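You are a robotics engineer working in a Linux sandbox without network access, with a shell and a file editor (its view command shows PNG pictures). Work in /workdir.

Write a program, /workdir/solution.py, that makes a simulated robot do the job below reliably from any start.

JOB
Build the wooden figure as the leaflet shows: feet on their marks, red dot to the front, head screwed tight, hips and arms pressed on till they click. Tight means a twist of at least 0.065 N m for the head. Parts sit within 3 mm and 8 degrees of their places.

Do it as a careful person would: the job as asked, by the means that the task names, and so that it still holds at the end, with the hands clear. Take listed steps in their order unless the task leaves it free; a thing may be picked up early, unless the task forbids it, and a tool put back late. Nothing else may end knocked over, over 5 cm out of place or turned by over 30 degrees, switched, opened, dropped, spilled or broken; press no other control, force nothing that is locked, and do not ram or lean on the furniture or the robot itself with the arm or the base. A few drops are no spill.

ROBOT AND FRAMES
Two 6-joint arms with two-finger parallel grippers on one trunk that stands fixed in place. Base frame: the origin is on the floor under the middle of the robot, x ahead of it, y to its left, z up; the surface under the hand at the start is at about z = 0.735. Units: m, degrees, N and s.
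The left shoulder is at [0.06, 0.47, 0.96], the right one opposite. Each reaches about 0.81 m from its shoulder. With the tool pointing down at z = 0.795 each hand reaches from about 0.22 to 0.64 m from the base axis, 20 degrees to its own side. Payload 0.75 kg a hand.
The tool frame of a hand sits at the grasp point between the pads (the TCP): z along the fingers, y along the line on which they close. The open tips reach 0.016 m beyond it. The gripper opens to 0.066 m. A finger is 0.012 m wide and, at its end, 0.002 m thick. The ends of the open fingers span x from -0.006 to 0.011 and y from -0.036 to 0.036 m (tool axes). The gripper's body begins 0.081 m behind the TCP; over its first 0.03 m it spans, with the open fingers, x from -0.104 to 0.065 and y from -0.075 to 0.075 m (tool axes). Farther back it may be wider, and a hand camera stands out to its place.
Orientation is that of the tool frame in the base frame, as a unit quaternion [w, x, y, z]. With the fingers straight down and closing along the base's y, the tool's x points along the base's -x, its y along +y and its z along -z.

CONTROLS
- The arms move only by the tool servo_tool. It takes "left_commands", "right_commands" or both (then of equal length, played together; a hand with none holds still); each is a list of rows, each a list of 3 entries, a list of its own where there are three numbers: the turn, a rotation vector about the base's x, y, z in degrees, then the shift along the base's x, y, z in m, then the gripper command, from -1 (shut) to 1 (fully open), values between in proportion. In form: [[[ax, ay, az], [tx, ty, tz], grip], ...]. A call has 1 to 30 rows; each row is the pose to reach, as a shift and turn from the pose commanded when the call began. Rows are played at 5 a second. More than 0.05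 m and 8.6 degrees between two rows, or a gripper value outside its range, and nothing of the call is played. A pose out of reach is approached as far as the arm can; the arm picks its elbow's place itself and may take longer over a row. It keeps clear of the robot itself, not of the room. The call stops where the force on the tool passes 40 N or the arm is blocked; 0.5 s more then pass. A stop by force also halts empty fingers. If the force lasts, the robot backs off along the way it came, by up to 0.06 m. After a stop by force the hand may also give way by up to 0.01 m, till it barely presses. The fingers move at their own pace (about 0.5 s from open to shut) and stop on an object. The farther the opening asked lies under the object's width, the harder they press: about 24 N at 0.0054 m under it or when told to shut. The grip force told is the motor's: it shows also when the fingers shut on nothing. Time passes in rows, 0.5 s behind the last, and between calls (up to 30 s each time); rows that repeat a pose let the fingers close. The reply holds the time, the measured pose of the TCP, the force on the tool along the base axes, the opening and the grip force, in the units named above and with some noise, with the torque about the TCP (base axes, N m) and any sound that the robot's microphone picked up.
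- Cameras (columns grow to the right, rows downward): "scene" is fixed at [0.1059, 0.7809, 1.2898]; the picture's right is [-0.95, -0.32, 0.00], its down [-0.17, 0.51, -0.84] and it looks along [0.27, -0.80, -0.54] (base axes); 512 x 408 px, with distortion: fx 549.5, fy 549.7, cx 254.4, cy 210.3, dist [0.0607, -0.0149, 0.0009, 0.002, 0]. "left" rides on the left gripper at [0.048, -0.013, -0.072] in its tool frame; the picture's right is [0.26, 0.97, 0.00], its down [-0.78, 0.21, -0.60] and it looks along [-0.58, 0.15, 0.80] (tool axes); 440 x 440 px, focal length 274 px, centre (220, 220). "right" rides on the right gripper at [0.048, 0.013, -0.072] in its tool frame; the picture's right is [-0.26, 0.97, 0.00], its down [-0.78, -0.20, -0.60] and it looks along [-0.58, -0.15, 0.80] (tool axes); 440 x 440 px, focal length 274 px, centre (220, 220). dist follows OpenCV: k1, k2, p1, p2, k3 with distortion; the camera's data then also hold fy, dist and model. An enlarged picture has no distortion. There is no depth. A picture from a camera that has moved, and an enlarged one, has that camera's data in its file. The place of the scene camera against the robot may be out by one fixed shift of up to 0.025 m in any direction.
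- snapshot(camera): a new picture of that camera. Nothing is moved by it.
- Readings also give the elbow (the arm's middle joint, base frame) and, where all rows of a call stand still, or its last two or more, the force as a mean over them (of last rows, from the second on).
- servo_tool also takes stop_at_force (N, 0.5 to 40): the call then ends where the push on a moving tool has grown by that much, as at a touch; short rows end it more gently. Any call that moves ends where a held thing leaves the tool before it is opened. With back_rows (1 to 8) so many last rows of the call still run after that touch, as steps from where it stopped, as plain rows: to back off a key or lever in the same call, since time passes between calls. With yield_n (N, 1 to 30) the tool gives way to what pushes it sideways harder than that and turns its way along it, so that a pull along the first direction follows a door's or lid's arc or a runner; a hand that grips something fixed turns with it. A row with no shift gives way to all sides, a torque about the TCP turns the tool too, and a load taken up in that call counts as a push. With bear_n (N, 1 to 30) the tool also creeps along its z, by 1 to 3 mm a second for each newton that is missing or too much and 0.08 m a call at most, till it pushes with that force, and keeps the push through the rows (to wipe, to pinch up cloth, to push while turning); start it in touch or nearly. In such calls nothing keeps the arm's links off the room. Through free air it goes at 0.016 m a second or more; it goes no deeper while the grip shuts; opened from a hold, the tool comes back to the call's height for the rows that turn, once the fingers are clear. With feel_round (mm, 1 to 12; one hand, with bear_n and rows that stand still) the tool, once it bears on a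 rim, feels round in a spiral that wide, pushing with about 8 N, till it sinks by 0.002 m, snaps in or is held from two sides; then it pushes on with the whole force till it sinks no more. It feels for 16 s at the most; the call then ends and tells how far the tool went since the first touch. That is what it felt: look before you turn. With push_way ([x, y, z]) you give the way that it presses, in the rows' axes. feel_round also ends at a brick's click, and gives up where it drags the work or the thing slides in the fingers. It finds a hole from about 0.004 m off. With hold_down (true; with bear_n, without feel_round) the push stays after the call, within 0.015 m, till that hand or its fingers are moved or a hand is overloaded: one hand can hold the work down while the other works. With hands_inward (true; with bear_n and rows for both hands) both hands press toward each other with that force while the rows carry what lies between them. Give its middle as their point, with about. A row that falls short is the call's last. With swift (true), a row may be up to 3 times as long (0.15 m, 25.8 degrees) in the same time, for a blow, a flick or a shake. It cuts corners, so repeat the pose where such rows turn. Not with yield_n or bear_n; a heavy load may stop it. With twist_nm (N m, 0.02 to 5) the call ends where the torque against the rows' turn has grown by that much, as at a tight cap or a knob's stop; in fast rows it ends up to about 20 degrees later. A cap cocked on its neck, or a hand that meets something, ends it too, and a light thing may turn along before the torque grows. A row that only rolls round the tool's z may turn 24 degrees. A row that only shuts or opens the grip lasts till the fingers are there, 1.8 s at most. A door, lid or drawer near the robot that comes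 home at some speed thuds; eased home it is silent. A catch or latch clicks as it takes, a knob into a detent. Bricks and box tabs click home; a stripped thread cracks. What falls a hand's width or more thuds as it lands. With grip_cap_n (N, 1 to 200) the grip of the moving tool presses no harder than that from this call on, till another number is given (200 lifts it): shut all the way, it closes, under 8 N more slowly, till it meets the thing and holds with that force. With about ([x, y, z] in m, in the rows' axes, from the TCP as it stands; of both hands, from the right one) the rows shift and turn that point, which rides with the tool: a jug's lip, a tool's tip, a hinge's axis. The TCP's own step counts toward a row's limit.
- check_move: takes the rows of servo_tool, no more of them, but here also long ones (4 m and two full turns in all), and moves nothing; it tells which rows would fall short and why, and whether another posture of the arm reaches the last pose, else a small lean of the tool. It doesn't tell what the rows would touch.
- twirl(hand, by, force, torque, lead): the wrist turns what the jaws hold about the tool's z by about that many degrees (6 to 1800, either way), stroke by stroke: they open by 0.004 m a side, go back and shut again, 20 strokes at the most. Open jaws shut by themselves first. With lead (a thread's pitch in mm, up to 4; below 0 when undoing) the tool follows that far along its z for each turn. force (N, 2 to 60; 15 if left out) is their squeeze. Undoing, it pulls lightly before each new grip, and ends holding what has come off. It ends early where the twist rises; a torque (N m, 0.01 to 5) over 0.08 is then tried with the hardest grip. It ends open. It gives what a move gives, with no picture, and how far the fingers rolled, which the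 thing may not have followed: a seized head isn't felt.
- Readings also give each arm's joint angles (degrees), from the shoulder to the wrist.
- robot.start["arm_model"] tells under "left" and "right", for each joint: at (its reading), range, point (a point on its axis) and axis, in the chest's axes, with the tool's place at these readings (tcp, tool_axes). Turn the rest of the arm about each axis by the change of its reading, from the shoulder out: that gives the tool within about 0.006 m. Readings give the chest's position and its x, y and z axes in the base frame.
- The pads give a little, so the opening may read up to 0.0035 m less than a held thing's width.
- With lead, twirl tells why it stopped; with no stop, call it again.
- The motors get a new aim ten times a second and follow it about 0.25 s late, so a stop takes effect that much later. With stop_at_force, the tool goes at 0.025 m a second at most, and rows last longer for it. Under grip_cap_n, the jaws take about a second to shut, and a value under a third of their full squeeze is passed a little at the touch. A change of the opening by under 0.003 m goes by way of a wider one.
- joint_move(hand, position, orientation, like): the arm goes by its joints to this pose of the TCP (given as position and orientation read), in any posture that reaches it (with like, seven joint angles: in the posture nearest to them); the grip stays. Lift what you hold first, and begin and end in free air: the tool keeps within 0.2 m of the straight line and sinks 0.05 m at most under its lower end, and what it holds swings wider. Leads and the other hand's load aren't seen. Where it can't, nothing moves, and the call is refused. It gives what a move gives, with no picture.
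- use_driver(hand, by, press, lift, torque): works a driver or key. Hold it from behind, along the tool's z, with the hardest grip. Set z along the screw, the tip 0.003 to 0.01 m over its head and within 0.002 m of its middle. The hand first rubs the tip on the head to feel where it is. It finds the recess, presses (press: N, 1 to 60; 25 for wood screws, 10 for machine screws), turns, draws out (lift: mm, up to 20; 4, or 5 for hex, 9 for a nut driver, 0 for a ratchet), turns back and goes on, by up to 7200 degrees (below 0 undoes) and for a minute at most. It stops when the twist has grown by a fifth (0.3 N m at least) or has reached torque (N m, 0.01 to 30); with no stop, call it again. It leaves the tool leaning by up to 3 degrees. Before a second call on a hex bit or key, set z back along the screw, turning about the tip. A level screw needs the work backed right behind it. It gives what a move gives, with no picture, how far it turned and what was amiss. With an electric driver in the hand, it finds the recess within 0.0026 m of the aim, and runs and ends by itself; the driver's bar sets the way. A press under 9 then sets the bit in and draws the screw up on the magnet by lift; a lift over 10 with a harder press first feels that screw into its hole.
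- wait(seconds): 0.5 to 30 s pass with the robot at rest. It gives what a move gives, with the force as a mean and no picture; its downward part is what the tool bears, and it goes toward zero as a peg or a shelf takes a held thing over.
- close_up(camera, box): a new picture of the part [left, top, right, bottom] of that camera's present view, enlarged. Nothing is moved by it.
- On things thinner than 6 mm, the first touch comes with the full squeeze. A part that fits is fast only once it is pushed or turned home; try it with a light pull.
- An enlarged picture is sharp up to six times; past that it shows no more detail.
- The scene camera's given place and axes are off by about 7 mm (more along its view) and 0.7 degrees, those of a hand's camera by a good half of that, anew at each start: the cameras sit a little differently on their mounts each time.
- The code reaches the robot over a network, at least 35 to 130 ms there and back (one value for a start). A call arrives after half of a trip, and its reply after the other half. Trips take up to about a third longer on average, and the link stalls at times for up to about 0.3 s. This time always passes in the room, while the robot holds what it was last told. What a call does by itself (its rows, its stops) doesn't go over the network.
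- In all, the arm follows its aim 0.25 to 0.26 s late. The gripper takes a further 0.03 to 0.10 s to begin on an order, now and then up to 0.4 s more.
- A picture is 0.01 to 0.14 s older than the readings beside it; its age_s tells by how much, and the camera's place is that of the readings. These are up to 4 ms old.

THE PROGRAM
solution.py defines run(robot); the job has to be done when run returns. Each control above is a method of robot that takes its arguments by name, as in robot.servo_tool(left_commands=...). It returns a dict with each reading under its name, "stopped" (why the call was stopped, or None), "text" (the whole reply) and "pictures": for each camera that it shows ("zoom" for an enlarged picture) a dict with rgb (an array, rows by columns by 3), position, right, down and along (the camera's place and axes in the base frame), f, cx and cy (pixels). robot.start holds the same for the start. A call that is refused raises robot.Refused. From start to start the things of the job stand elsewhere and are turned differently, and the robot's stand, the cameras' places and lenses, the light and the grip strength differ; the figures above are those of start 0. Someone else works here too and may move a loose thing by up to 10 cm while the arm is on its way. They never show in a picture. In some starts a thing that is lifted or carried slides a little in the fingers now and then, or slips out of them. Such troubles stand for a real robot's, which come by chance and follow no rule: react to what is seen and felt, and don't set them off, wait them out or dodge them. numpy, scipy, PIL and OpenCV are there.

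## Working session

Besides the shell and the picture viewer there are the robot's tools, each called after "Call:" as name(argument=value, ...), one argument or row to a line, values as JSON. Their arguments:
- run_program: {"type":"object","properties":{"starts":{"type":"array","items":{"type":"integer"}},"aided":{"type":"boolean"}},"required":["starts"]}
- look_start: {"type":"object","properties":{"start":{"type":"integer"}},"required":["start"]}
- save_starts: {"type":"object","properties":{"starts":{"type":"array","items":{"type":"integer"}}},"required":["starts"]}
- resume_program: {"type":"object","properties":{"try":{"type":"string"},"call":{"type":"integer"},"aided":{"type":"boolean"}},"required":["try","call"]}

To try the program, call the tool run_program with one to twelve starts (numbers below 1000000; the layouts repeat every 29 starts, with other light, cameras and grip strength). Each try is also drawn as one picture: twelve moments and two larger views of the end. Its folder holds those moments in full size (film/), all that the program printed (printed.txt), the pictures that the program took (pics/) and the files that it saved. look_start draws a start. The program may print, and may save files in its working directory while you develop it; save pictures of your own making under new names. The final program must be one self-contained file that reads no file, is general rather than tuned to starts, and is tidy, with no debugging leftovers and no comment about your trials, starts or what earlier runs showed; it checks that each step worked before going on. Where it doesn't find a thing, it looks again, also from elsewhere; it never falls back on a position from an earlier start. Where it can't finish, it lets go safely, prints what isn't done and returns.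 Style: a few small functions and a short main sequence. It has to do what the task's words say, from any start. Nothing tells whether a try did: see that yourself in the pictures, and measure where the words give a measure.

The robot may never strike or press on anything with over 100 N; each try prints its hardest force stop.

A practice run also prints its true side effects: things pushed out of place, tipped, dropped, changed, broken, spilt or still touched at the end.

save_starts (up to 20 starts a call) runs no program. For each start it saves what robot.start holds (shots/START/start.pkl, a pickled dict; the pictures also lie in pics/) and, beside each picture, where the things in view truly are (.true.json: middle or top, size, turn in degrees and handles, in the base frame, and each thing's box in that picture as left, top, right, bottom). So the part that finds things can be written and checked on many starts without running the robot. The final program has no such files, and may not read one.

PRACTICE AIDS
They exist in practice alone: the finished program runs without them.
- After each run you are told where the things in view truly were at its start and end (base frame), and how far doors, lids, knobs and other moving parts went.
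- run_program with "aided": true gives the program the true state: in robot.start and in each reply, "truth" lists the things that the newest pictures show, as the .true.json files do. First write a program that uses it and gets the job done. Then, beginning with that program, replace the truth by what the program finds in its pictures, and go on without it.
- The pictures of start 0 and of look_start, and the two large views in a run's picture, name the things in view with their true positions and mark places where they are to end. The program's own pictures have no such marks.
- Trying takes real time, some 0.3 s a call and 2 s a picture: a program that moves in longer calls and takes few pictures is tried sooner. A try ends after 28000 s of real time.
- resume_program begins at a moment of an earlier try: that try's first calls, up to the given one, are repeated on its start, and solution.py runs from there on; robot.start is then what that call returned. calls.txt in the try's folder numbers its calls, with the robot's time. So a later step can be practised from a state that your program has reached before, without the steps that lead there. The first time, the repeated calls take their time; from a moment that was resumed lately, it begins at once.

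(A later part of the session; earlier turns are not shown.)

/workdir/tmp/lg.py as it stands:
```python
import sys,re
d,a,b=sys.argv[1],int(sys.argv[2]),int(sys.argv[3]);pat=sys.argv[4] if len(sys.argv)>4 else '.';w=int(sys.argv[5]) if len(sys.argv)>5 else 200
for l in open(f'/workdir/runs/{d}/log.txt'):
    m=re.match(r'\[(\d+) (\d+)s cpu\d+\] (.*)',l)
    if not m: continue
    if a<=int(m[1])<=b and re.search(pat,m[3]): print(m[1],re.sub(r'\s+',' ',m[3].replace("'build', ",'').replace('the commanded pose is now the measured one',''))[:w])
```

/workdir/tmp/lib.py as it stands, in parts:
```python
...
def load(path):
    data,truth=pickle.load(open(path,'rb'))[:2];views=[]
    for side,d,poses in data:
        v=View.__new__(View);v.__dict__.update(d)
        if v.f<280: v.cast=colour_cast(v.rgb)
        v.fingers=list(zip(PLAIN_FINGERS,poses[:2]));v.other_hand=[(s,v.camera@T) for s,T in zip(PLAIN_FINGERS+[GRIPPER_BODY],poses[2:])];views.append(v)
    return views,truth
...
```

```bash
cd /workdir; python3 tmp/lg.py 022_start6 860 900 . 190; python3 - <<'E'
import pickle,glob
for f in sorted(glob.glob('/workdir/runs/022_start6/ck_*'))[-16:-6]:
    r=pickle.load(open(f,'rb'))['readings'];print(f[-18:],r['time_s'],[(t['centre'],t['yaw']) for t in r.get('truth',[]) if t['name'] in('figure base','shin with foot')])
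E
ls runs/022_start6/film; ls runs/022_start6/pics | wc -l;  ls runs/022_start6/pics | tail -3
```

```text
860 set_down at [0.31 0.23 0.74] miss
860 best_of none of 0
860 best_of none of 0
860 best_of hanging arm left score 2.51 at [0.31 0.28 0.74] lean -15->-15 goal [0.31 0.23 0.74]
863 refind hanging arm 0.57 [ -0.15 -0.02 -20.22 -7.8 2.31 0.22]
866 refind hanging arm 0.66 [-0.05 0. -0.66 -0.56 0.19 0.01]
871 pick hanging arm width 10.5/13.8 hold err [-0.07 -0.12 0.11 -0.62 0. -0.97]
879 set_down at [0.31 0.23 0.74] miss
879 TROUBLE there is no way to bring the hanging arm to the figure ['keep_trying', 'carry_out', 'fetch'] TRUE base[0.349, 0.06] y-89.0 shi(13,9,28 y1 t0) thi(-13,0,84 y12 t0) shi(-8,-8,28 y-148 
879 CHECKPOINT clear 879
882 find_base left [ 0.08 0.02 0.6 1.68 -2.07 -1.09]
885 find_base left [ 0.12 0.01 -0.68 -1.61 1.68 -0.03]
888 find_base left [ 0.12 0.16 -0.78 -1.26 1.06 0.13]
891 find_base left [ 0.5 -0.08 -0.18 -0.77 1.91 0.34]
894 find_base left [ 0.02 -0.12 -0.61 -0.73 1.52 0.14]
899 find_base right [-0.47 -0.39 -0.15 -0.64 0.62 0.52]
900 CHECKPOINT survey 900
/ck_1135_step9.pkl 1803.9 [([0.331, 0.044, 0.807], -78.0), ([0.319, 0.055, 0.783], -77.0), ([0.34, 0.038, 0.783], 134.0)]
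ck_1154_survey.pkl 1845.2 [([0.331, 0.044, 0.807], -78.0), ([0.319, 0.055, 0.783], -77.0), ([0.34, 0.038, 0.783], 134.0)]
/ck_1220_clear.pkl 1916.0 [([0.331, 0.044, 0.807], -78.0), ([0.319, 0.055, 0.783], -77.0), ([0.34, 0.038, 0.783], 134.0)]
/ck_1220_step9.pkl 1916.0 [([0.331, 0.044, 0.807], -78.0), ([0.319, 0.055, 0.783], -77.0), ([0.34, 0.038, 0.783], 134.0)]
ck_1238_survey.pkl 1954.4 [([0.331, 0.044, 0.807], -78.0), ([0.319, 0.055, 0.783], -77.0), ([0.34, 0.038, 0.783], 134.0)]
/ck_1303_clear.pkl 2035.8 [([0.331, 0.044, 0.807], -78.0), ([0.319, 0.055, 0.783], -77.0), ([0.34, 0.038, 0.783], 134.0)]
/ck_1303_step9.pkl 2035.8 [([0.331, 0.044, 0.807], -78.0), ([0.319, 0.055, 0.783], -77.0), ([0.34, 0.038, 0.783], 134.0)]
ck_1321_survey.pkl 2073.3 [([0.331, 0.044, 0.807], -78.0), ([0.319, 0.055, 0.783], -77.0), ([0.34, 0.038, 0.783], 134.0)]
/ck_1372_clear.pkl 2158.5 [([0.331, 0.044, 0.807], -78.0), ([0.319, 0.055, 0.783], -77.0), ([0.34, 0.038, 0.783], 134.0)]
/ck_1372_step9.pkl 2158.5 [([0.331, 0.044, 0.807], -78.0), ([0.319, 0.055, 0.783], -77.0), ([0.34, 0.038, 0.783], 134.0)]
00_0s.png
01_58s.png
02_115s.png
03_217s.png
04_371s.png
05_587s.png
06_809s.png
07_1054s.png
08_1315s.png
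09_1634s.png
10_2017s.png
11_2384s.png
1340
998_zoom.png
999_zoom.json
999_zoom.png
```

```bash
cd /workdir; python3 tmp/lg.py 022_start6 215 400 '^(?!find_base)' 250 | cut -c1-250| head -60; python3 - <<'E'
import pickle,glob
for f in sorted(glob.glob('/workdir/runs/022_start6/ck_*'))[2:24]:
    r=pickle.load(open(f,'rb'))['readings'];print(f[-18:],r['time_s'],[(t['centre'],t['yaw']) for t in r.get('truth',[]) if t['name'] in('figure base','shin with foot')])
E
```

```text
216 measure [0.63 0.9 ] miss [-1.05 0.68 0.22 -0.11 -0.77 5.23] hips [0. 0. 0.] chest [0. 0. 0.]
217 lower -0.004 miss [-0.4 0.69 -0.14 -0.4 -0.93 0.45]
221 measure [0.64 0.9 ] miss [-0.31 0.63 -0.42 -0.1 -0.43 0.11] hips [0. 0. 0.] chest [0. 0. 0.]
221 check OK shin miss [-0.31 0.63 -0.42 -0.1 -0.43 0.11] TRUE base[0.348, 0.063] y-90.0 shi(13,8,28 y2 t0)
221 CHECKPOINT step1 221
221 best_of none of 0
221 best_of shin left score 2.48 at [0.41 0.16 0.75] lean 23->23 goal [ 0.25 -0.04 0.76]
226 refind shin 0.37 [ 0.03 -0.05 -2.76 0.93 0.36 0.05]
228 refind shin 0.38 [ 0.01 -0.04 -0.55 -0.01 -1.2 0.03]
234 TROUBLE the fingers did not get hold of the shin ['carry_out', 'fetch', 'move_over', 'pick'] TRUE base[0.348, 0.063] y-90.0 shi(13,8,28 y2 t0)
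234 CHECKPOINT clear 234
258 CHECKPOINT survey 258
301 adopt spots 1 missing [] odd ['shin 111 vs shin with foot 87']
301 CHECKPOINT step1 301
301 best_of none of 0
301 best_of none of 0
301 best_of shin left score 3.16 at [0.41 0.16 0.76] lean 19->19 goal [0.25 0.01 0.76]
306 refind shin 0.44 [ 0. 0.01 -0.02 0.19 0.17 0. ]
308 refind shin 0.3 [-0.01 -0.02 2.48 0.15 -2.1 0.05]
315 pick shin width 15.4/17.1 hold err [-0.16 -0.41 0.29 -2.57 0. -0.6 ]
322 set_down at [0.25 0.01 0.76] miss
322 best_of none of 0
322 best_of shin right score 2.96 at [0.27 0. 0.76] lean -41->70 goal [ 0.26 -0.03 0.73]
326 refind shin 0.77 [ 0. 0.04 -1.84 0.89 3.28 0.04]
329 refind shin 0.69 [ 0.03 0.04 0.09 0.05 -0.02 0.02]
336 pick shin width 15.1/17.1 hold err [ 0.05 0.11 0.04 0.6 0. -0.81]
346 set_down at [ 0.26 -0.03 0.73] miss
346 best_of shin left score 4.76 at [ 0.27 -0.04 0.76] lean 10->10 goal [0.35 0.05 0.76]
354 refind shin 0.44 [-0.03 0.01 0.24 0.21 -0.67 -0.04]
357 refind shin 0.46 [ 0.01 0.01 -0.08 0.18 0.49 -0.05]
364 pick shin width 16.1/17.1 hold err [-0.24 0.05 0.41 1.07 0. -0.19]
376 measure [0.41 0.79] miss [ 0.04 -1.38 -1.91 1.47 -0.31 141.39] hips [0. 0. 0.] chest [0. 0. 0.]
378 measure [0.51 0.88] miss [ 0.03 -0.78 -3.59 1.35 -0.07 140.34] hips [0. 0. 0.] chest [0. 0. 0.]
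382 measure [0.43 0.89] miss [ 0.68 -0.74 -2.74 1.36 1.6 129.76] hips [0. 0. 0.] chest [0. 0. 0.]
386 engage miss [ -0.17 -0. 0.29 0.63 0.97 115.65]
392 lower 0.003 miss [-0.32 0.44 -0.05 -1.45 -0.22 7.14]
394 measure [0.4 0.84] miss [-0.41 -0.48 -0.93 -0.1 -0. 8.44] hips [0. 0. 0.] chest [0. 0. 0.]
395 lower -0.004 miss [-0.26 0.02 -0.2 -0.71 -0.06 0.59]
399 measure [0.6 0.79] miss [-0.86 0.35 3.63 -0.29 -1. -0.28] hips [0. 0. 0.] chest [0. 0. 0.]
399 check OK shin miss [-0.86 0.35 3.63 -0.29 -1. -0.28] TRUE base[0.348, 0.063] y-89.0 shi(13,8,28 y1 t0) shi(-8,-8,28 y-148 t0)
399 CHECKPOINT step2 399
399 best_of thigh left score 4.81 at [0.25 0.14 0.76] lean 20->20 goal [0.35 0.08 0.81]
/ck_0176_step0.pkl 221.9 [([0.348, 0.062, 0.807], -90.0), ([0.266, 0.081, 0.763], 19.0), ([0.406, 0.166, 0.744], -1.0)]
/ck_0221_step1.pkl 282.3 [([0.348, 0.063, 0.807], -90.0), ([0.34, 0.076, 0.783], -88.0), ([0.406, 0.166, 0.744], -1.0)]
/ck_0234_clear.pkl 324.3 [([0.348, 0.063, 0.807], -90.0), ([0.34, 0.076, 0.783], -88.0), ([0.407, 0.166, 0.744], -5.0)]
ck_0258_survey.pkl 360.2 [([0.348, 0.063, 0.807], -90.0), ([0.34, 0.076, 0.783], -88.0), ([0.407, 0.166, 0.744], -5.0)]
/ck_0301_step1.pkl 440.5 [([0.348, 0.063, 0.807], -90.0), ([0.34, 0.076, 0.783], -88.0), ([0.407, 0.166, 0.744], -5.0)]
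/ck_0399_step2.pkl 633.6 [([0.348, 0.063, 0.807], -89.0), ([0.34, 0.076, 0.783], -88.0), ([0.356, 0.055, 0.783], 123.0)]
/ck_0442_step3.pkl 701.1 [([0.349, 0.064, 0.807], -88.0), ([0.34, 0.077, 0.783], -87.0), ([0.357, 0.056, 0.783], 124.0)]
/ck_0484_step4.pkl 759.0 [([0.349, 0.064, 0.807], -88.0), ([0.34, 0.077, 0.783], -87.0), ([0.357, 0.056, 0.783], 124.0)]
/ck_0533_step5.pkl 812.9 [([0.349, 0.064, 0.807], -88.0), ([0.34, 0.077, 0.783], -87.0), ([0.357, 0.056, 0.783], 124.0)]
/ck_0604_step6.pkl 888.6 [([0.349, 0.064, 0.807], -88.0), ([0.34, 0.077, 0.783], -87.0), ([0.357, 0.056, 0.783], 124.0)]
/ck_0645_step7.pkl 933.2 [([0.349, 0.064, 0.807], -88.0), ([0.34, 0.077, 0.783], -87.0), ([0.357, 0.056, 0.783], 124.0)]
/ck_0687_step8.pkl 979.5 [([0.349, 0.064, 0.807], -88.0), ([0.34, 0.077, 0.783], -87.0), ([0.357, 0.056, 0.783], 124.0)]
/ck_0802_step9.pkl 1191.2 [([0.349, 0.06, 0.807], -89.0), ([0.34, 0.073, 0.783], -88.0), ([0.357, 0.052, 0.783], 123.0)]
/ck_0879_clear.pkl 1376.7 [([0.349, 0.06, 0.807], -89.0), ([0.34, 0.073, 0.783], -88.0), ([0.357, 0.052, 0.783], 123.0)]
ck_0900_survey.pkl 1413.1 [([0.349, 0.06, 0.807], -89.0), ([0.34, 0.073, 0.783], -88.0), ([0.357, 0.052, 0.783], 123.0)]
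/ck_0971_step9.pkl 1516.6 [([0.349, 0.06, 0.807], -89.0), ([0.34, 0.073, 0.783], -88.0), ([0.357, 0.052, 0.783], 123.0)]
/ck_1051_clear.pkl 1697.6 [([0.331, 0.044, 0.807], -78.0), ([0.319, 0.055, 0.783], -77.0), ([0.34, 0.038, 0.783], 134.0)]
ck_1076_survey.pkl 1726.4 [([0.331, 0.044, 0.807], -78.0), ([0.319, 0.055, 0.783], -77.0), ([0.34, 0.038, 0.783], 134.0)]
/ck_1135_clear.pkl 1803.9 [([0.331, 0.044, 0.807], -78.0), ([0.319, 0.055, 0.783], -77.0), ([0.34, 0.038, 0.783], 134.0)]
/ck_1135_step9.pkl 1803.9 [([0.331, 0.044, 0.807], -78.0), ([0.319, 0.055, 0.783], -77.0), ([0.34, 0.038, 0.783], 134.0)]
ck_1154_survey.pkl 1845.2 [([0.331, 0.044, 0.807], -78.0), ([0.319, 0.055, 0.783], -77.0), ([0.34, 0.038, 0.783], 134.0)]
/ck_1220_clear.pkl 1916.0 [([0.331, 0.044, 0.807], -78.0), ([0.319, 0.055, 0.783], -77.0), ([0.34, 0.038, 0.783], 134.0)]
```

```bash
cd /workdir; ls; wc -l src/* dev/*
```

```text
__pycache__
bak
build.py
dev
dev0.py
kin.py
montage.py
pics
runs
shots
showlog.py
solution.py
src
start0
tmp
tools_truth.py
   142 src/a_geometry.py
   134 src/b_shapes.py
   246 src/c_vision.py
   171 src/d_hand.py
   217 src/e_world.py
   172 src/f_calibrate.py
   104 src/g_survey.py
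   209 src/g_xidentify.py
   235 src/h_plan.py
   313 src/i_handle.py
    66 src/j_main.py
    18 dev/a1.py
    39 dev/cal.py
   149 dev/common.py
     0 dev/full.py
    15 dev/h1.py
    19 dev/h2.py
    10 dev/h3.py
    13 dev/sv.py
  2272 total
```

```bash
cd /workdir; cat src/h_plan.py src/i_handle.py src/j_main.py
```

```text
# ---------------------------------------------------------------- choosing grasps and viewpoints

ALL_ROUND = np.arange(0, 360, 15)

# Where the fingers meet a part (mm), the frame in which they point down at no lean, their azimuths in it, the width
# between them, how far their tips reach past that place, and a penalty; from 1 on, the grip only serves on the table.
Grip = namedtuple("Grip", "place frame azimuths width depths penalty")


def limb_grips(*rows):
    """Grips on a flat arm from its front and back, from the rows (x, z, slope of the limb, width, penalty)."""
    return [Grip((x, 0, z), spin(1, rad(slope)) @ spin(0, rad(face)), (0, 180), width, (4,), penalty)
            for x, z, slope, width, penalty in rows for face in (-90, 90)]


GRIPS = {
    "shin": [Grip((0, 0, 45), np.eye(4), ALL_ROUND, 17.1, (9, 5), 0)],
    "thigh": [Grip((0, 0, 39), np.eye(4), ALL_ROUND, 21.3, (10, 6), 0)],
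    "hips": [Grip((0, 0, 41), np.eye(4), (0, 90, 180, 270), 4.9, (8, 5), 0),
             Grip((0, 0, 9), np.eye(4), (0, 180), 30.4, (5,), 0.6), Grip((0, 0, 9), np.eye(4), (90, 270), 50, (6,), 1),
             Grip((0, 0, 72), np.eye(4), (0, 90, 180, 270), 4.9, (4,), 1)],
    "waist": [Grip((0, 0, 7.5), np.eye(4), ALL_ROUND, 24, (4.5,), 0)],
    "chest": [Grip((0, 0, 31), np.eye(4), (0, 180), 29.2, (11,), 0), Grip((0, 0, 11), np.eye(4), (90, 270), 38.5, (5,), 0.8),
              *(Grip((0, 0, 21), spin(0, rad(face)), (0, 180), 42, (6,), 1) for face in (-90, 90))],
    "neck": [Grip((0, 0, 6.3), np.eye(4), ALL_ROUND, 14, (3.5,), 0)],
    "head": [Grip((0, 0, 19.5), np.eye(4), ALL_ROUND, 25.7, (11, 6), 0)],
    "hanging arm": limb_grips((18.7, -35, 72.3, 11.2, 0), (13, -17, 72.3, 13.8, 1), (22.7, -54, 81.6, 11.8, 1)),
    "waving arm": limb_grips((-15.5, 1.3, 4.6, 13.8, 0), (-31, 2.6, 4.6, 12.2, 1), (-51.2, 13.1, 53, 11.8, 1)),
    "base": [Grip((0, 0, z), np.eye(4), (90, 270), 29.6, (9,), 0) for z in (40, 70, 100)],
    "steady": [Grip((0, 0, 9), np.eye(4), (0, 180), 30.4, (12,), 0), Grip((0, 0, 9), np.eye(4), (90, 270), 50, (9,), 0.3)],
}
ROUND = ("thigh", "waist", "neck", "head")
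SPARE, APPROACH = 0.013, 0.035

Grasp = namedtuple("Grasp", "tool width penalty")


@cache
def grasps_of(name, purpose=None):
    """Tool poses in a part's frame at which the gripper is clear of the part, with widths and penalties."""
    found, tree = [], cKDTree(skin_of(SHAPES[name]))
    skews = [] if name in (*ROUND, "shin", "base") or purpose else [spin(axis, rad(a)) for axis in (0, 2) for a in (-20, 20)]
    for grip in GRIPS[purpose or name]:
        azimuth, lean = grid(grip.azimuths, np.arange(-150, 151, 10))
        square = shift(*np.array(grip.place) / 1000) @ grip.frame @ tool_turn(azimuth, lean)
        variants = [(square, depth, grip.penalty + 0.25 * k) for k, depth in enumerate(grip.depths)]
        variants += [(square[lean % 20 == 10] @ skew, grip.depths[-1], 1.3) for skew in skews]
        for turns, depth, penalty in variants:
            tools = turns @ shift(0 if name == "head" else -0.0033, 0, (depth - 16) / 1000)
            centres = apply(tools, BALLS[:, :3] + np.outer(BALLS[:, 4], [0, grip.width / 2000 + 0.0015, 0]))
            clear = (tree.query(centres, distance_upper_bound=0.047)[0] > BALLS[:, 3]).all(1)
            found += [(T, grip.width / 1000, penalty) for T in tools[clear]]
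    return Grasp(*map(np.array, zip(*found)))


def merit(hand, room, paths, openings):
    """How good each path of tool poses (n x k) is for reach and clearance; -inf where it will not do."""
    keys = np.c_[np.rint(paths[:, 0, :3].reshape(len(paths), -1) * 3000), np.rint(openings * 1e4)] + 0.0
    _, first, back = np.unique(keys, axis=0, return_index=True, return_inverse=True)
    q, reach = hand.solve(paths[first])
    reach, gaps, openings = reach.min(1), np.full(len(first), 0.03), openings[first]
    gaps[WRIST * -paths[first, 0, 2, 2] + paths[first, 0, 2, 3] < TABLE + 0.046] = 0
    for k, opening in itertools.product(range(q.shape[1]), np.unique(openings)):
        alive = (reach > rad(2)) & (gaps > 0.0004) & (openings == opening)
        if alive.any():
            gaps[alive] = np.minimum(gaps[alive], room.clearance(hand, q[alive, k], opening, lift=0.004))
    score = np.minimum(reach / rad(18), 1) + 1.5 * np.sqrt(np.clip(gaps / 0.008, 0, 1))
    return np.where((reach > rad(2)) & (gaps > 0.0004), score, -np.inf)[back.ravel()]


def lean_of(T):
    """The tool's lean in degrees, counted positive where the hand camera is on the lower side."""
    return deg(np.arccos(np.clip(-T[..., 2, 2], -1, 1))) * np.where(T[..., 2, 0] < 0.1, 1, -1)


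Plan = namedtuple("Plan", "score hand thing grasp width goal drop")


def pick_merit(world, hand, thing, grasps):
    tools = thing.pose @ grasps.tool
    paths = np.stack([tools, backed(tools, 0.015), backed(tools, APPROACH), raised(tools, 0.03)], 1)
    return merit(hand, world.room(), paths, grasps.width + SPARE) - grasps.penalty - 0.4 * (lean_of(tools) / 45) ** 2


def place_merit(world, hand, thing, tools, widths, drop):
    """Merit of lowering a part by the drop to these tool poses, letting go and drawing back."""
    low = raised(tools, 0.001)
    paths = np.stack([low, backed(low, 0.02), backed(low, 0.045)] + [raised(tools, h) for h in (drop / 2, drop + 0.003, drop + 0.016)], 1)
    return merit(hand, world.room([thing]), paths, widths + 0.006)


def plans_for(world, hands, thing, goals, step=None):
    """Ways to take a part with one grasp to the goal poses, on the table or for a step, best first."""
    grasps, plans, screwed = grasps_of(thing.name), [], step is not None and step.name == "head"
    drop = step.slide / 1000 if step else 0.006
    for hand in hands:
        picks = pick_merit(world, hand, thing, grasps)
        usable = (picks > -np.inf) & (grasps.penalty < (1 if step else 2))
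        g, k = (a.ravel() for a in np.meshgrid(np.arange(len(goals)), np.flatnonzero(usable)))
        tools = goals[g] @ grasps.tool[k]
        fits = abs(lean_of(tools)) < (2 if screwed else 120)
        g, k, tools = g[fits], k[fits], tools[fits]
        if len(k):
            score = picks[k] + place_merit(world, hand, thing, tools, grasps.width[k], drop)
            score -= 0.5 * np.minimum(abs(lean_of(tools) - 28) / 45, 1.5) ** 2 + 0.1 * screwed * hand.solve(tools)[0][:, 5]
            order = np.argsort(-score)
            best = set(order[:6]) | set(order[np.unique(g[order], return_index=True)[1]])
            plans += [Plan(score[n], hand, thing, grasps.tool[k[n]], grasps.width[k[n]], goals[g[n]], drop)
                      for n in best if score[n] > -np.inf]
    return sorted(plans, key=lambda plan: -plan.score)


def passable(world, plan):
    """Whether the hand has free paths to the part, and with the part to above its goal."""
    hand, thing, start = plan.hand, plan.thing, plan.thing.pose @ plan.grasp
    stops = home(hand), backed(start, APPROACH), raised(start, 0.03), raised(plan.goal @ plan.grasp, plan.drop + 0.016)
    q, load = hand.solve(np.array(stops))[0], load_of(thing, inv(plan.grasp))
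    return route(hand, world.room(), q[0], q[1], plan.width + SPARE) is not None and (
        world.holds(thing.name, thing.pose) or route(hand, world.room([thing]), q[2], q[3], plan.width, load) is not None)


def best_of(world, plans):
    """The best passable plan, or after setbacks one of the better ones; None if there is none."""
    plans = sorted(plans, key=lambda plan: 0.3 * world.setbacks * RANDOM.random() - plan.score)
    return next((plan for plan in plans[:25] if passable(world, plan)), None)


def free_spots(world, without, radius, worth):
    """Places on the bare table with that much room around them, ranked by the room and by worth(places)."""
    spots, points = MAP[::2, ::2].reshape(-1, 3), world.room(without).tree.data
    edge = ndimage.distance_transform_edt(world.ground == TABLE)[::2, ::2].ravel() * CELL
    low, tall = (cKDTree(points[points[:, 2] > TABLE + height, :2]).query(spots[:, :2])[0] for height in (-0.01, 0.12))
    spare = np.min([low, edge, spots[:, 0] - STAND[0]], 0) - radius
    score, chosen = np.minimum(spare, 0.04) + 0.5 * np.minimum(tall - radius, 0.13) + worth(spots), []
    for k in np.argsort(-np.where(spare > 0.005, score, -9))[:(spare > 0.005).sum()]:
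        if len(chosen) < 14 and all(norm(spots[k] - spot) > 0.035 for spot in chosen):
            chosen.append(spots[k])
    return chosen


def reaches_to(places):
    """The level distances of places from the nearer and from the farther shoulder."""
    return np.sort([norm((places - shoulder(side))[..., :2], axis=-1) for side in SIDE], 0)


def resting_poses(world, thing):
    """Sets of poses at free spots, turned every way, in which a part stands upright or lies as it did."""
    rests = [np.eye(4)] * (not thing.name.endswith("arm")) + [placed(thing.pose, np.zeros(3))] * int(thing.pose[2, 2] < 0.45)
    sets = []
    for rest in rests:
        points = apply(rest, skin_of(thing.shape))
        middle = np.r_[(points.min(0) + points.max(0))[:2] / 2, points[:, 2].min()]
        spots = free_spots(world, [thing], norm((points - middle)[:, :2], axis=1).max(),
                           lambda places: np.minimum(places[:, 0], 0.27) - 0.5 * np.maximum(reaches_to(places)[1], 0.56))
        sets += [(k, shift(*spot) @ spin(2, rad(ALL_ROUND[::2])) @ shift(*-middle) @ rest) for k, spot in enumerate(spots)]
    return [poses for _, poses in sorted(sets, key=lambda item: item[0])]


def standing_plans(world, hands, thing):
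    """Ways to take a part and to stand it upright, or lay an arm flat, at its own place."""
    upright = shift(*thing.middle[:2], TABLE) @ spin(2, rad(ALL_ROUND[::3]))
    return plans_for(world, hands, thing, thing.pose[None] if thing.name.endswith("arm") else upright)


def relay_plans(world, hands, thing, onward):
    """Ways to put a part elsewhere on the table, scored also by the plans that onward(part) then finds."""
    found, pose = [], thing.pose
    for count, goals in enumerate(resting_poses(world, thing)):
        scores = {}
        for plan in plans_for(world, hands, thing, goals):
            key = 0 if thing.name in ROUND and goals[0, 2, 2] > 0.99 else plan.goal.tobytes()
            if key not in scores:
                thing.pose = plan.goal
                scores[key], thing.pose = max((after.score for after in onward(thing)), default=-np.inf), pose
            found += [plan._replace(score=min(plan.score, scores[key]))] * int(scores[key] > -np.inf)
        if any(plan.score > 4 - 0.25 * count for plan in found):
            break
    return found


def handiness(places, fronts=(-1, 0)):
    """How well both hands can work on a figure that stands at these places and faces these ways; 0 at best."""
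    near, far = reaches_to(places)
    askew = np.arccos(np.clip(-np.asarray(fronts)[..., 0], -1, 1))
    flaws = (near - 0.505) / 0.01, (far - 0.6) / 0.06, (0.3 - places[..., 0]) / 0.05, askew / rad(35) - 0.2
    return -sum(np.maximum(flaw, 0) for flaw in flaws)


def in_the_way(things, places):
    """For each thing, whether it would be in the way of the base at each of the places."""
    return np.array([cKDTree(thing.skin[:, :2]).query(places[..., :2])[0] < 0.071 for thing in things])


def base_site(world, base):
    """The handiest place for the base at which few parts are in the way; its present place if that is nearly as good."""
    def worth(places):
        crowd = in_the_way([thing for thing in world.loose if thing is not base], places).sum(0)
        return handiness(places) - 0.5 * crowd - 2 * norm((places - base.pose[:3, 3])[..., :2], axis=-1)

    spots = free_spots(world, world.loose, 0.062, lambda places: 0.1 * worth(places))
    return spots[0] if spots and worth(spots[0]) > handiness(base.pose[:3, 3]) + 0.6 else base.pose[:3, 3]


def base_plans(world, hands, base, site):
    """Ways to bring the base to the site and to turn it to face the robot, or at least more nearly so."""
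    goals = shift(*site[:2], DISC) @ spin(2, rad(90 + np.array([0, -15, 15, -45, 45, -90, 90, -135, 135, 180])))
    gains = handiness(goals[:, :3, 3], goals[:, :2, 1]) - handiness(base.pose[:3, 3], base.pose[:2, 1])
    return [plan._replace(score=plan.score + 1.5 * handiness(site, plan.goal[:2, 1]))
            for plan in plans_for(world, hands, base, goals[gains > 0.4])]


def observer_post(world, hand, tools, point):
    """A pose from which the other hand sees the point from the side while this hand passes these poses."""
    observer = hand.other
    azimuth, lean, roll, distance, dip = grid(ALL_ROUND, (5, 20, 35, 50), (-35, 0, 35), (0.17, 0.22, 0.29), (4, 20))
    poses = observer.aimed(point, tool_turn(azimuth, lean, roll), distance, dip)
    q, reach = observer.solve(poses)
    sight = unit((poses @ observer.mount)[:, :3, 3] - point)
    own = unit(((tools[0] @ hand.mount)[:3, 3] - point) * [1, 1, 0])
    score = (2 * np.minimum(abs(sight @ np.cross(own, UP)), 0.9) - 2.5 * abs(sight[:, 2] - 0.2) - 3 * distance
             + 0.4 * np.minimum(reach / rad(15), 1) - abs(roll) / 300 - 0.05 * abs(q - observer.q).max(1))
    worker = hand.solve(tools)[0]
    things = [thing.skin for thing in world.figure + world.loose if thing is not hand.held]
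    room = Room([world.fixed, arm_skin(hand, worker, 0.04)] + things)
    blinds = Room([arm_skin(hand, worker[0], hand.opening, 0)] + things)
    order = np.argsort(-np.where(reach > rad(4), score, -99))[:(reach > rad(4)).sum()]
    for batch in np.array_split(order, len(order) // 60 + 1):
        rays = point + sight[batch, None] * np.linspace(0.03, 0.15, 21)[:, None]
        good = (room.clearance(observer, q[batch], observer.opening) > 0.014) & (blinds.distance(rays).min(1) > 0.006)
        for k in batch[good][:3]:
            if route(observer, world.room([hand.held], observer), observer.q, q[k], observer.opening) is not None:
                return poses[k]
    raise Trouble("there is no place to watch from")


# ---------------------------------------------------------------- picking parts up and putting them on

TIGHT = 0.11
COARSE, FINE = [0.008, 0.006, 0.004, 0.003, 0.002], [0.003, 0.002, 0.0012, 0.0007, 0.0005]


def turns_of(name):
    """Turns about its upright axis that leave a part as it is."""
    return spin(2, rad(ALL_ROUND if name in ROUND else [0, 180] if name == "hips" else [0]))


def refind(world, hand, thing, reaches):
    """Corrects the pose of a loose part from a close look; tells how much of its outline was found."""
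    view = hand.look(thing.middle, 0.022 + norm(thing.skin - thing.middle, axis=1).max())
    tilt = 0.006 if thing.pose[2, 2] > 0.9999 else 0.01
    return refine(world, [view], thing, [tilt, tilt, 0.06, 0.004, 0.004, 0.0007], reaches)


def pick(world, plan):
    """Takes hold of a part, and lifts it unless it is on the figure."""
    hand, thing, world.handled = plan.hand, plan.thing, plan.thing
    travel_home(world, hand.other)
    hand.open_to(plan.width + SPARE)
    travel(world, hand, backed(thing.pose @ plan.grasp, APPROACH), 0.003)
< truncated lines 262-297 >
...one]] + (resting_poses(world, thing) if thing.name != "base" else []))
    score = place_merit(world, hand, thing, goals @ inv(hand.hold), np.full(len(goals), hand.opening + 0.003), 0.01)
    for goal in goals[np.argsort(0.02 * np.arange(len(goals)) - score - goals[:, 2, 2])[:3]]:
        with suppress(Trouble):
            hand.line(raised(hand.tool, 0.012))
            set_down(world, hand, goal)
        if not hand.held:
            return
    load = apply(hand.tool, np.vstack([load_of(thing, hand.hold), BALLS[:, :3]]))
    drops = np.arange(0, 0.4, 0.002)
    blocked = world.room([thing]).distance(load - drops[:, None, None] * UP).min(1) < 0.002
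    with suppress(Trouble):
        hand.line(raised(hand.tool, -drops[blocked.argmax()]), 0.004, touching=True)
    let_go(hand)


def empty_hands(world, hands):
    """Lets go safely of whatever the hands hold."""
    for hand in hands:
        if hand.held and hand.opening > 0.0015 and not world.holds(hand.held.name, hand.tool @ hand.hold):
            put_away(world, hand)
        elif hand.held or hand.grip == -1:
            let_go(hand)


def move_over(world, plans):
    """Carries out the best of the plans to put a thing elsewhere on the table; tells whether there was one."""
    plan = best_of(world, plans)
    if plan:
        pick(world, plan)
        set_down(world, plan.hand, plan.goal)
    return plan is not None


def shift_base(world, hands):
    """Takes the bare base by its rods and sets it where both hands work well, facing the robot."""
    base, parts, ground = Thing("base", world.base), world.loose, world.ground
    world.base, world.loose = None, parts + [base]
    try:
        site = base_site(world, base)
        if norm(site - base.pose[:3, 3]) > 0:
            world.ground = np.where(norm((MAP - site)[..., :2], axis=2) < 0.095, np.nan, ground)
            for part in itertools.compress(parts, in_the_way(parts, site)):
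                move_over(world, relay_plans(world, hands, part, partial(standing_plans, world, hands)))
        for _ in range(3):
            if not move_over(world, base_plans(world, hands, base, site)):
                break
    finally:
        with suppress(Trouble):
            empty_hands(world, hands)
        world.base, world.loose, world.ground = level(base.pose), parts, ground


def fetch(world, hands, step):
    """Takes a part for the step with a grasp that serves to put it on, if need be after moving it over."""
    things = [thing for thing in world.loose if thing.name == step.name]
    placed_on = [thing for thing in things if world.holds(thing.name, thing.pose)]
    goals = world.seat(step) @ turns_of(step.name)
    if placed_on:
        things, goals = placed_on, goals[[norm(turn_of(goals @ inv(placed_on[0].pose)), axis=1).argmin()]]

    def plans(thing):
        return plans_for(world, hands, thing, goals, step)

    for _ in range(4):
        direct = best_of(world, [plan for thing in things for plan in plans(thing)])
        if direct:
            pick(world, direct)
            return direct
        if placed_on or not any(move_over(world, relay_plans(world, hands, thing, onward))
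                                for onward in (plans, partial(standing_plans, world, hands)) for thing in things):
            break
    raise Trouble(f"there is no way to bring the {step.name} to the figure")


class Fitting:
    """Puts the part in one hand onto the figure, while the other hand's camera watches from the side."""

    def __init__(self, world, plan, step):
        self.world, self.hand, self.thing, self.step = world, plan.hand, plan.thing, step
        self.turn, self.slide = inv(world.seat(step)) @ plan.goal, step.slide / 1000
        self.bias, self.post, self.views = np.zeros(6), None, []

    def tool_at(self, height):
        """The tool pose that holds the part in line, at a height above its seat."""
        return self.world.seat(self.step) @ shift(0, 0, height) @ self.turn @ inv(self.hand.hold)

    def miss(self):
        """Where the part is, as a turn and shift from its seat in the seat's axes."""
        return gap(self.turn, inv(self.world.seat(self.step)) @ self.hand.tool @ self.hand.hold)

    def measure(self, windows, reaches, yaw_spread=0.02):
        """Fits the figure and the held part to pictures of the windows (hand, point, radius)."""
        world, hand = self.world, self.hand
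        self.views = views = [looker.look(point, radius) for looker, point, radius in windows]
        part, pivot = hand.tool @ hand.hold, shift(*windows[0][1])
        around = [(BACKGROUND[thing.name], thing.pose) for thing in world.loose if thing is not self.thing]

        def base(x):
            return nudge(pivot, x[:6]) @ inv(pivot) @ world.base

        def scene(x):
            things = [(self.thing.shape, nudge(part, x[6:12]))] + world.bodies(base(x), x[18:]) + around
            return [view.bodies(things, nudge(view.camera, x[12:18] * (looker is not hand)))
                    for view, (looker, _, _) in zip(views, windows)]

        spread = np.r_[0.004, 0.004, yaw_spread, [0.003] * 2, 0.002, [0.05] * 3, [0.002] * 3, [0.004] * 3, [0.002] * 3, SLACK]
        result = fit(views, scene, spread, reaches, np.r_[np.zeros(12), self.bias, world.slack])
        world.base, world.slack = base(result.x), result.x[18:]
        hand.hold, self.bias = inv(hand.tool) @ nudge(part, result.x[6:12]), result.x[12:18]
        if self.thing.name in ROUND:
            self.turn = spin(2, heading((inv(world.seat(self.step)) @ hand.tool @ hand.hold)[:, 0]))
        return share([s[0] for s in result.support]), share([b for s in result.support for b in s[1:2 + len(world.done)]])

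    def close_look(self):
        hand, name = self.hand, self.thing.name
        point = (hand.tool @ hand.hold)[:3, 3] + (-0.005 if name.endswith("arm") else 0.008) * UP
        windows = [(looker, point, 0.035 if name in ("neck", "waist") else 0.05) for looker in (hand, hand.other)]
        if name.endswith("arm"):
            windows = [(hand, point - 0.025 * UP, 0.07), (hand.other, point, 0.025),
                       (hand.other, apply(self.world.base, 0.18 * UP), 0.07)]
        return self.measure(windows, FINE, 0.02 if self.step.support == "base" else 0.002)

    def look_at_marks(self):
        """Takes the base's turn from its marks alone, since the parts on it have play."""
        world = self.world
        marks, parts = apply(world.base, np.array([0, 0.009, 0])), world.background()[1:]
        views = [looker.look(marks, 0.04) for looker in (self.hand, self.hand.other)]

        def scene(x):
            things = [(SHAPES["base"][:2], world.base @ spin(2, x[0]))] + parts
            return [view.bodies(things, view.camera @ shift(*slip, 0)) for view, slip in zip(views, x[1:].reshape(2, 2))]

        result = fit(views, scene, [0.03] + [0.002] * 4, FINE)
        if share([support[0] for support in result.support]) > 0.5:
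            world.base = world.base @ spin(2, result.x[0])

    def watch(self):
        """Brings the other hand to its post, and takes the measure of the figure and the part."""
        world, hand, seated = self.world, self.hand, self.tool_at(0)
        passes = np.array([hand.tool, self.tool_at(self.slide / 2), seated, backed(seated, 0.045)])
        self.post = observer_post(world, hand, passes, world.tip(self.step))
        travel(world, hand.other, self.post, 0.01)
        centre = (world.tip(self.step) + world.base[:3, 3]) / 2
        windows = [(looker, centre + 0.01 * UP, 0.07 + 0.7 * (centre[2] - DISC)) for looker in (hand, hand.other)]
        if self.measure(windows, COARSE)[1] < 0.3:
            raise Trouble("the figure is not where it should be")
        if self.step.support != "base":
            self.look_at_marks()
        if self.close_look()[0] < 0.3:
            raise Trouble(f"the {self.thing.name} is not in the fingers as it should be")

    def approach(self):
        """Brings the part over the tip and lines it up."""
        world, hand = self.world, self.hand
        confirm_base(world, hand.other)
        travel(world, hand, self.tool_at(self.slide + 0.016), 0.003)
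        self.watch()
        if self.thing.name == "chest" and dot_balance(self.views, Thing("chest", hand.tool @ hand.hold)) < -0.6:
            raise Trouble("the red dot is not at the front")
        hand.settle(self.tool_at(self.slide + 0.006), 0.0015, 2)

    def engage(self):
        """Lowers the part till the tip is inside it."""
        hand = self.hand
        for attempt in range(8):
            self.close_look()
            hand.settle(self.tool_at(self.slide + 0.003), 0.0008, 3)
            hand.line(self.tool_at(self.slide - 0.007), 0.003, touching=True)
            if self.miss()[5] < self.slide - 0.005:
                return
            self.close_look()
            if self.miss()[5] < self.slide - 0.0015 and norm(self.miss()[3:5]) < 0.0016:
                return
            hand.line(raised(hand.tool, 0.007))
        raise Trouble(f"the {self.thing.name} does not go on")

    def lower(self, height):
        """Slides the part down to a height above its seat, in stages; where it sticks, it is lined up anew."""
        for _ in range(14):
            stage = max(self.miss()[5] - 0.025, height)
            self.hand.line(self.tool_at(stage), 0.006, touching=True)
            if self.miss()[5] > max(stage, 0) + 0.005:
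                self.hand.line(self.tool_at(self.miss()[5] + 0.003))
                self.close_look()
                self.hand.settle(self.tool_at(self.miss()[5]), 0.0008, 2)
            elif stage == height:
                return
        raise Trouble(f"the {self.thing.name} does not slide down")

    def press(self):
        """Pushes the part down harder and harder, keeping it in line, till it has clicked."""
        lead = np.zeros(6)
        for depth in np.arange(0.003, 0.04, 0.004):
            self.hand.line(nudge(self.tool_at(-depth), lead), 0.004, touching=True)
            if self.hand.rig.clicks > self.world.clicks:
                return self.hand.line(self.tool_at(0))
            lead[:5] += 0.7 * gap(self.hand.tool, self.tool_at(0))[:5]
        raise Trouble(f"the {self.thing.name} does not click")

    def check(self):
        """Looks whether the part, now let go, sits in its place."""
        travel(self.world, self.hand.other, self.post, 0.01)
        self.hand.hold = inv(self.hand.tool) @ self.thing.pose
        found, _ = self.close_look()
        self.thing.pose, miss = self.hand.tool @ self.hand.hold, self.miss()
        if found < 0.3 or norm(miss[3:]) > 0.0028 or abs(miss[2]) > rad(5.5):
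            raise Trouble(f"the {self.thing.name} does not sit in its place")


def swept_by(hand):
    """Joint angles that the last joint passes in a whole stroke."""
    return np.c_[np.tile(hand.q[:5], (12, 1)), rad(np.arange(-165, 180, 30))]


def steady(world, hand):
    """Takes hold of the figure by its hips, clear of the other hand's strokes."""
    hips, grasps = world.figure[5], grasps_of("hips", "steady")
    room = Room([world.room().tree.data, arm_skin(hand.other, swept_by(hand.other), 0.04)])
    tools = hips.pose @ grasps.tool
    score = merit(hand, room, np.stack([backed(tools, back) for back in (0, 0.02, APPROACH + 0.01)], 1), grasps.width + SPARE)
    score -= grasps.penalty + abs(lean_of(tools) - 70) / 60
    if score.max() == -np.inf:
        raise Trouble("the hips cannot be held")
    grasp, width = grasps.tool[score.argmax()], grasps.width[score.argmax()]
    hand.open_to(width + SPARE)
    travel(world, hand, backed(hips.pose @ grasp, APPROACH + 0.01), 0.003)
    hand.line(backed(hips.pose @ grasp, 0.002), 0.008)
    hand.settle(hips.pose @ grasp, 0.001)
    hand.open_to(0)
    if abs(hand.opening - width) > 0.006:
        raise Trouble("the fingers did not get hold of the hips")


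def screw_on(world, hand):
    """Turns the head in long strokes till a fresh grip can no longer turn it with the tightening twist."""
    grip, width = raised(hand.tool, -0.003), hand.opening
    steady(world, hand.other)
    trial = False
    for stroke in range(16):
        angle, step = (rad(40), 4) if trial else (rad(160) - hand.q[5], 18)
        firm = "torque" in (hand.roll(angle, step, twist_nm=TIGHT)["stopped"] or "")
        if firm and trial:
            return
        trial = firm
        hand.open_to(width + 0.013)
        hand.roll(rad(-150) - hand.q[5], 23)
        hand.settle(grip @ spin(2, heading((inv(grip) @ hand.tool)[:, 0])), 0.0025, 2)
        hand.open_to(0)
        if abs(hand.opening - width) > 0.004:
            raise Trouble("the head is not between the fingers")
    raise Trouble("the head does not get tight")


# ---------------------------------------------------------------- the job

def carry_out(world, hands, step):
    """Does one step of the leaflet, and checks it."""
    fitting = Fitting(world, fetch(world, hands, step), step)
    hand = fitting.hand
    if world.holds(step.name, fitting.thing.pose):
        fitting.watch()
    else:
        fitting.approach()
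        fitting.engage()
    if step.name == "head":
        screw_on(world, hand)
    else:
        fitting.lower(0.003)
        fitting.close_look()
        fitting.press() if step.name in ("hips", "hanging arm", "waving arm") else fitting.lower(-0.004)
    let_go(hand)
    if step.name == "head":
        let_go(hand.other)
    fitting.check()
    world.loose.remove(fitting.thing)
    world.done.append(step)
    world.base, world.clicks, world.setbacks = level(world.base), hand.rig.clicks, 0


def clear_hands(world, hands):
    """Lets go of everything, and takes the hands out of the way."""
    empty_hands(world, hands)
    for hand in sorted(hands, key=lambda hand: -hand.tool[2, 3]):
        travel_home(world, hand)


def build(world, hands):
    """Looks over the table and does all the steps that are left."""
    if world.base is None:
        calibrate(world, hands)
    else:
        clear_hands(world, hands)
        inspect(world, hands)
    survey(world, hands)
    if not world.done and not any(world.holds(thing.name, thing.pose) for thing in world.loose):
        shift_base(world, hands)
    for step in STEPS[len(world.done):]:
        carry_out(world, hands, step)


def keep_trying(task, world, hands):
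    """Repeats a task after each setback till it is through, or till too many come without a step getting done."""
    world.setbacks = 0
    while world.setbacks < 8:
        try:
            return task(world, hands)
        except (Trouble, ValueError, IndexError) as trouble:
            print("Setback:", trouble)
            world.setbacks += 1


def run(robot):
    hands, world = Rig(robot).hands, World()
    keep_trying(build, world, hands)
    keep_trying(clear_hands, world, hands)
    left = [step.name for step in STEPS[len(world.done):]]
    print("Not done: " + ", ".join(left) if left else "The figure is built.")
```

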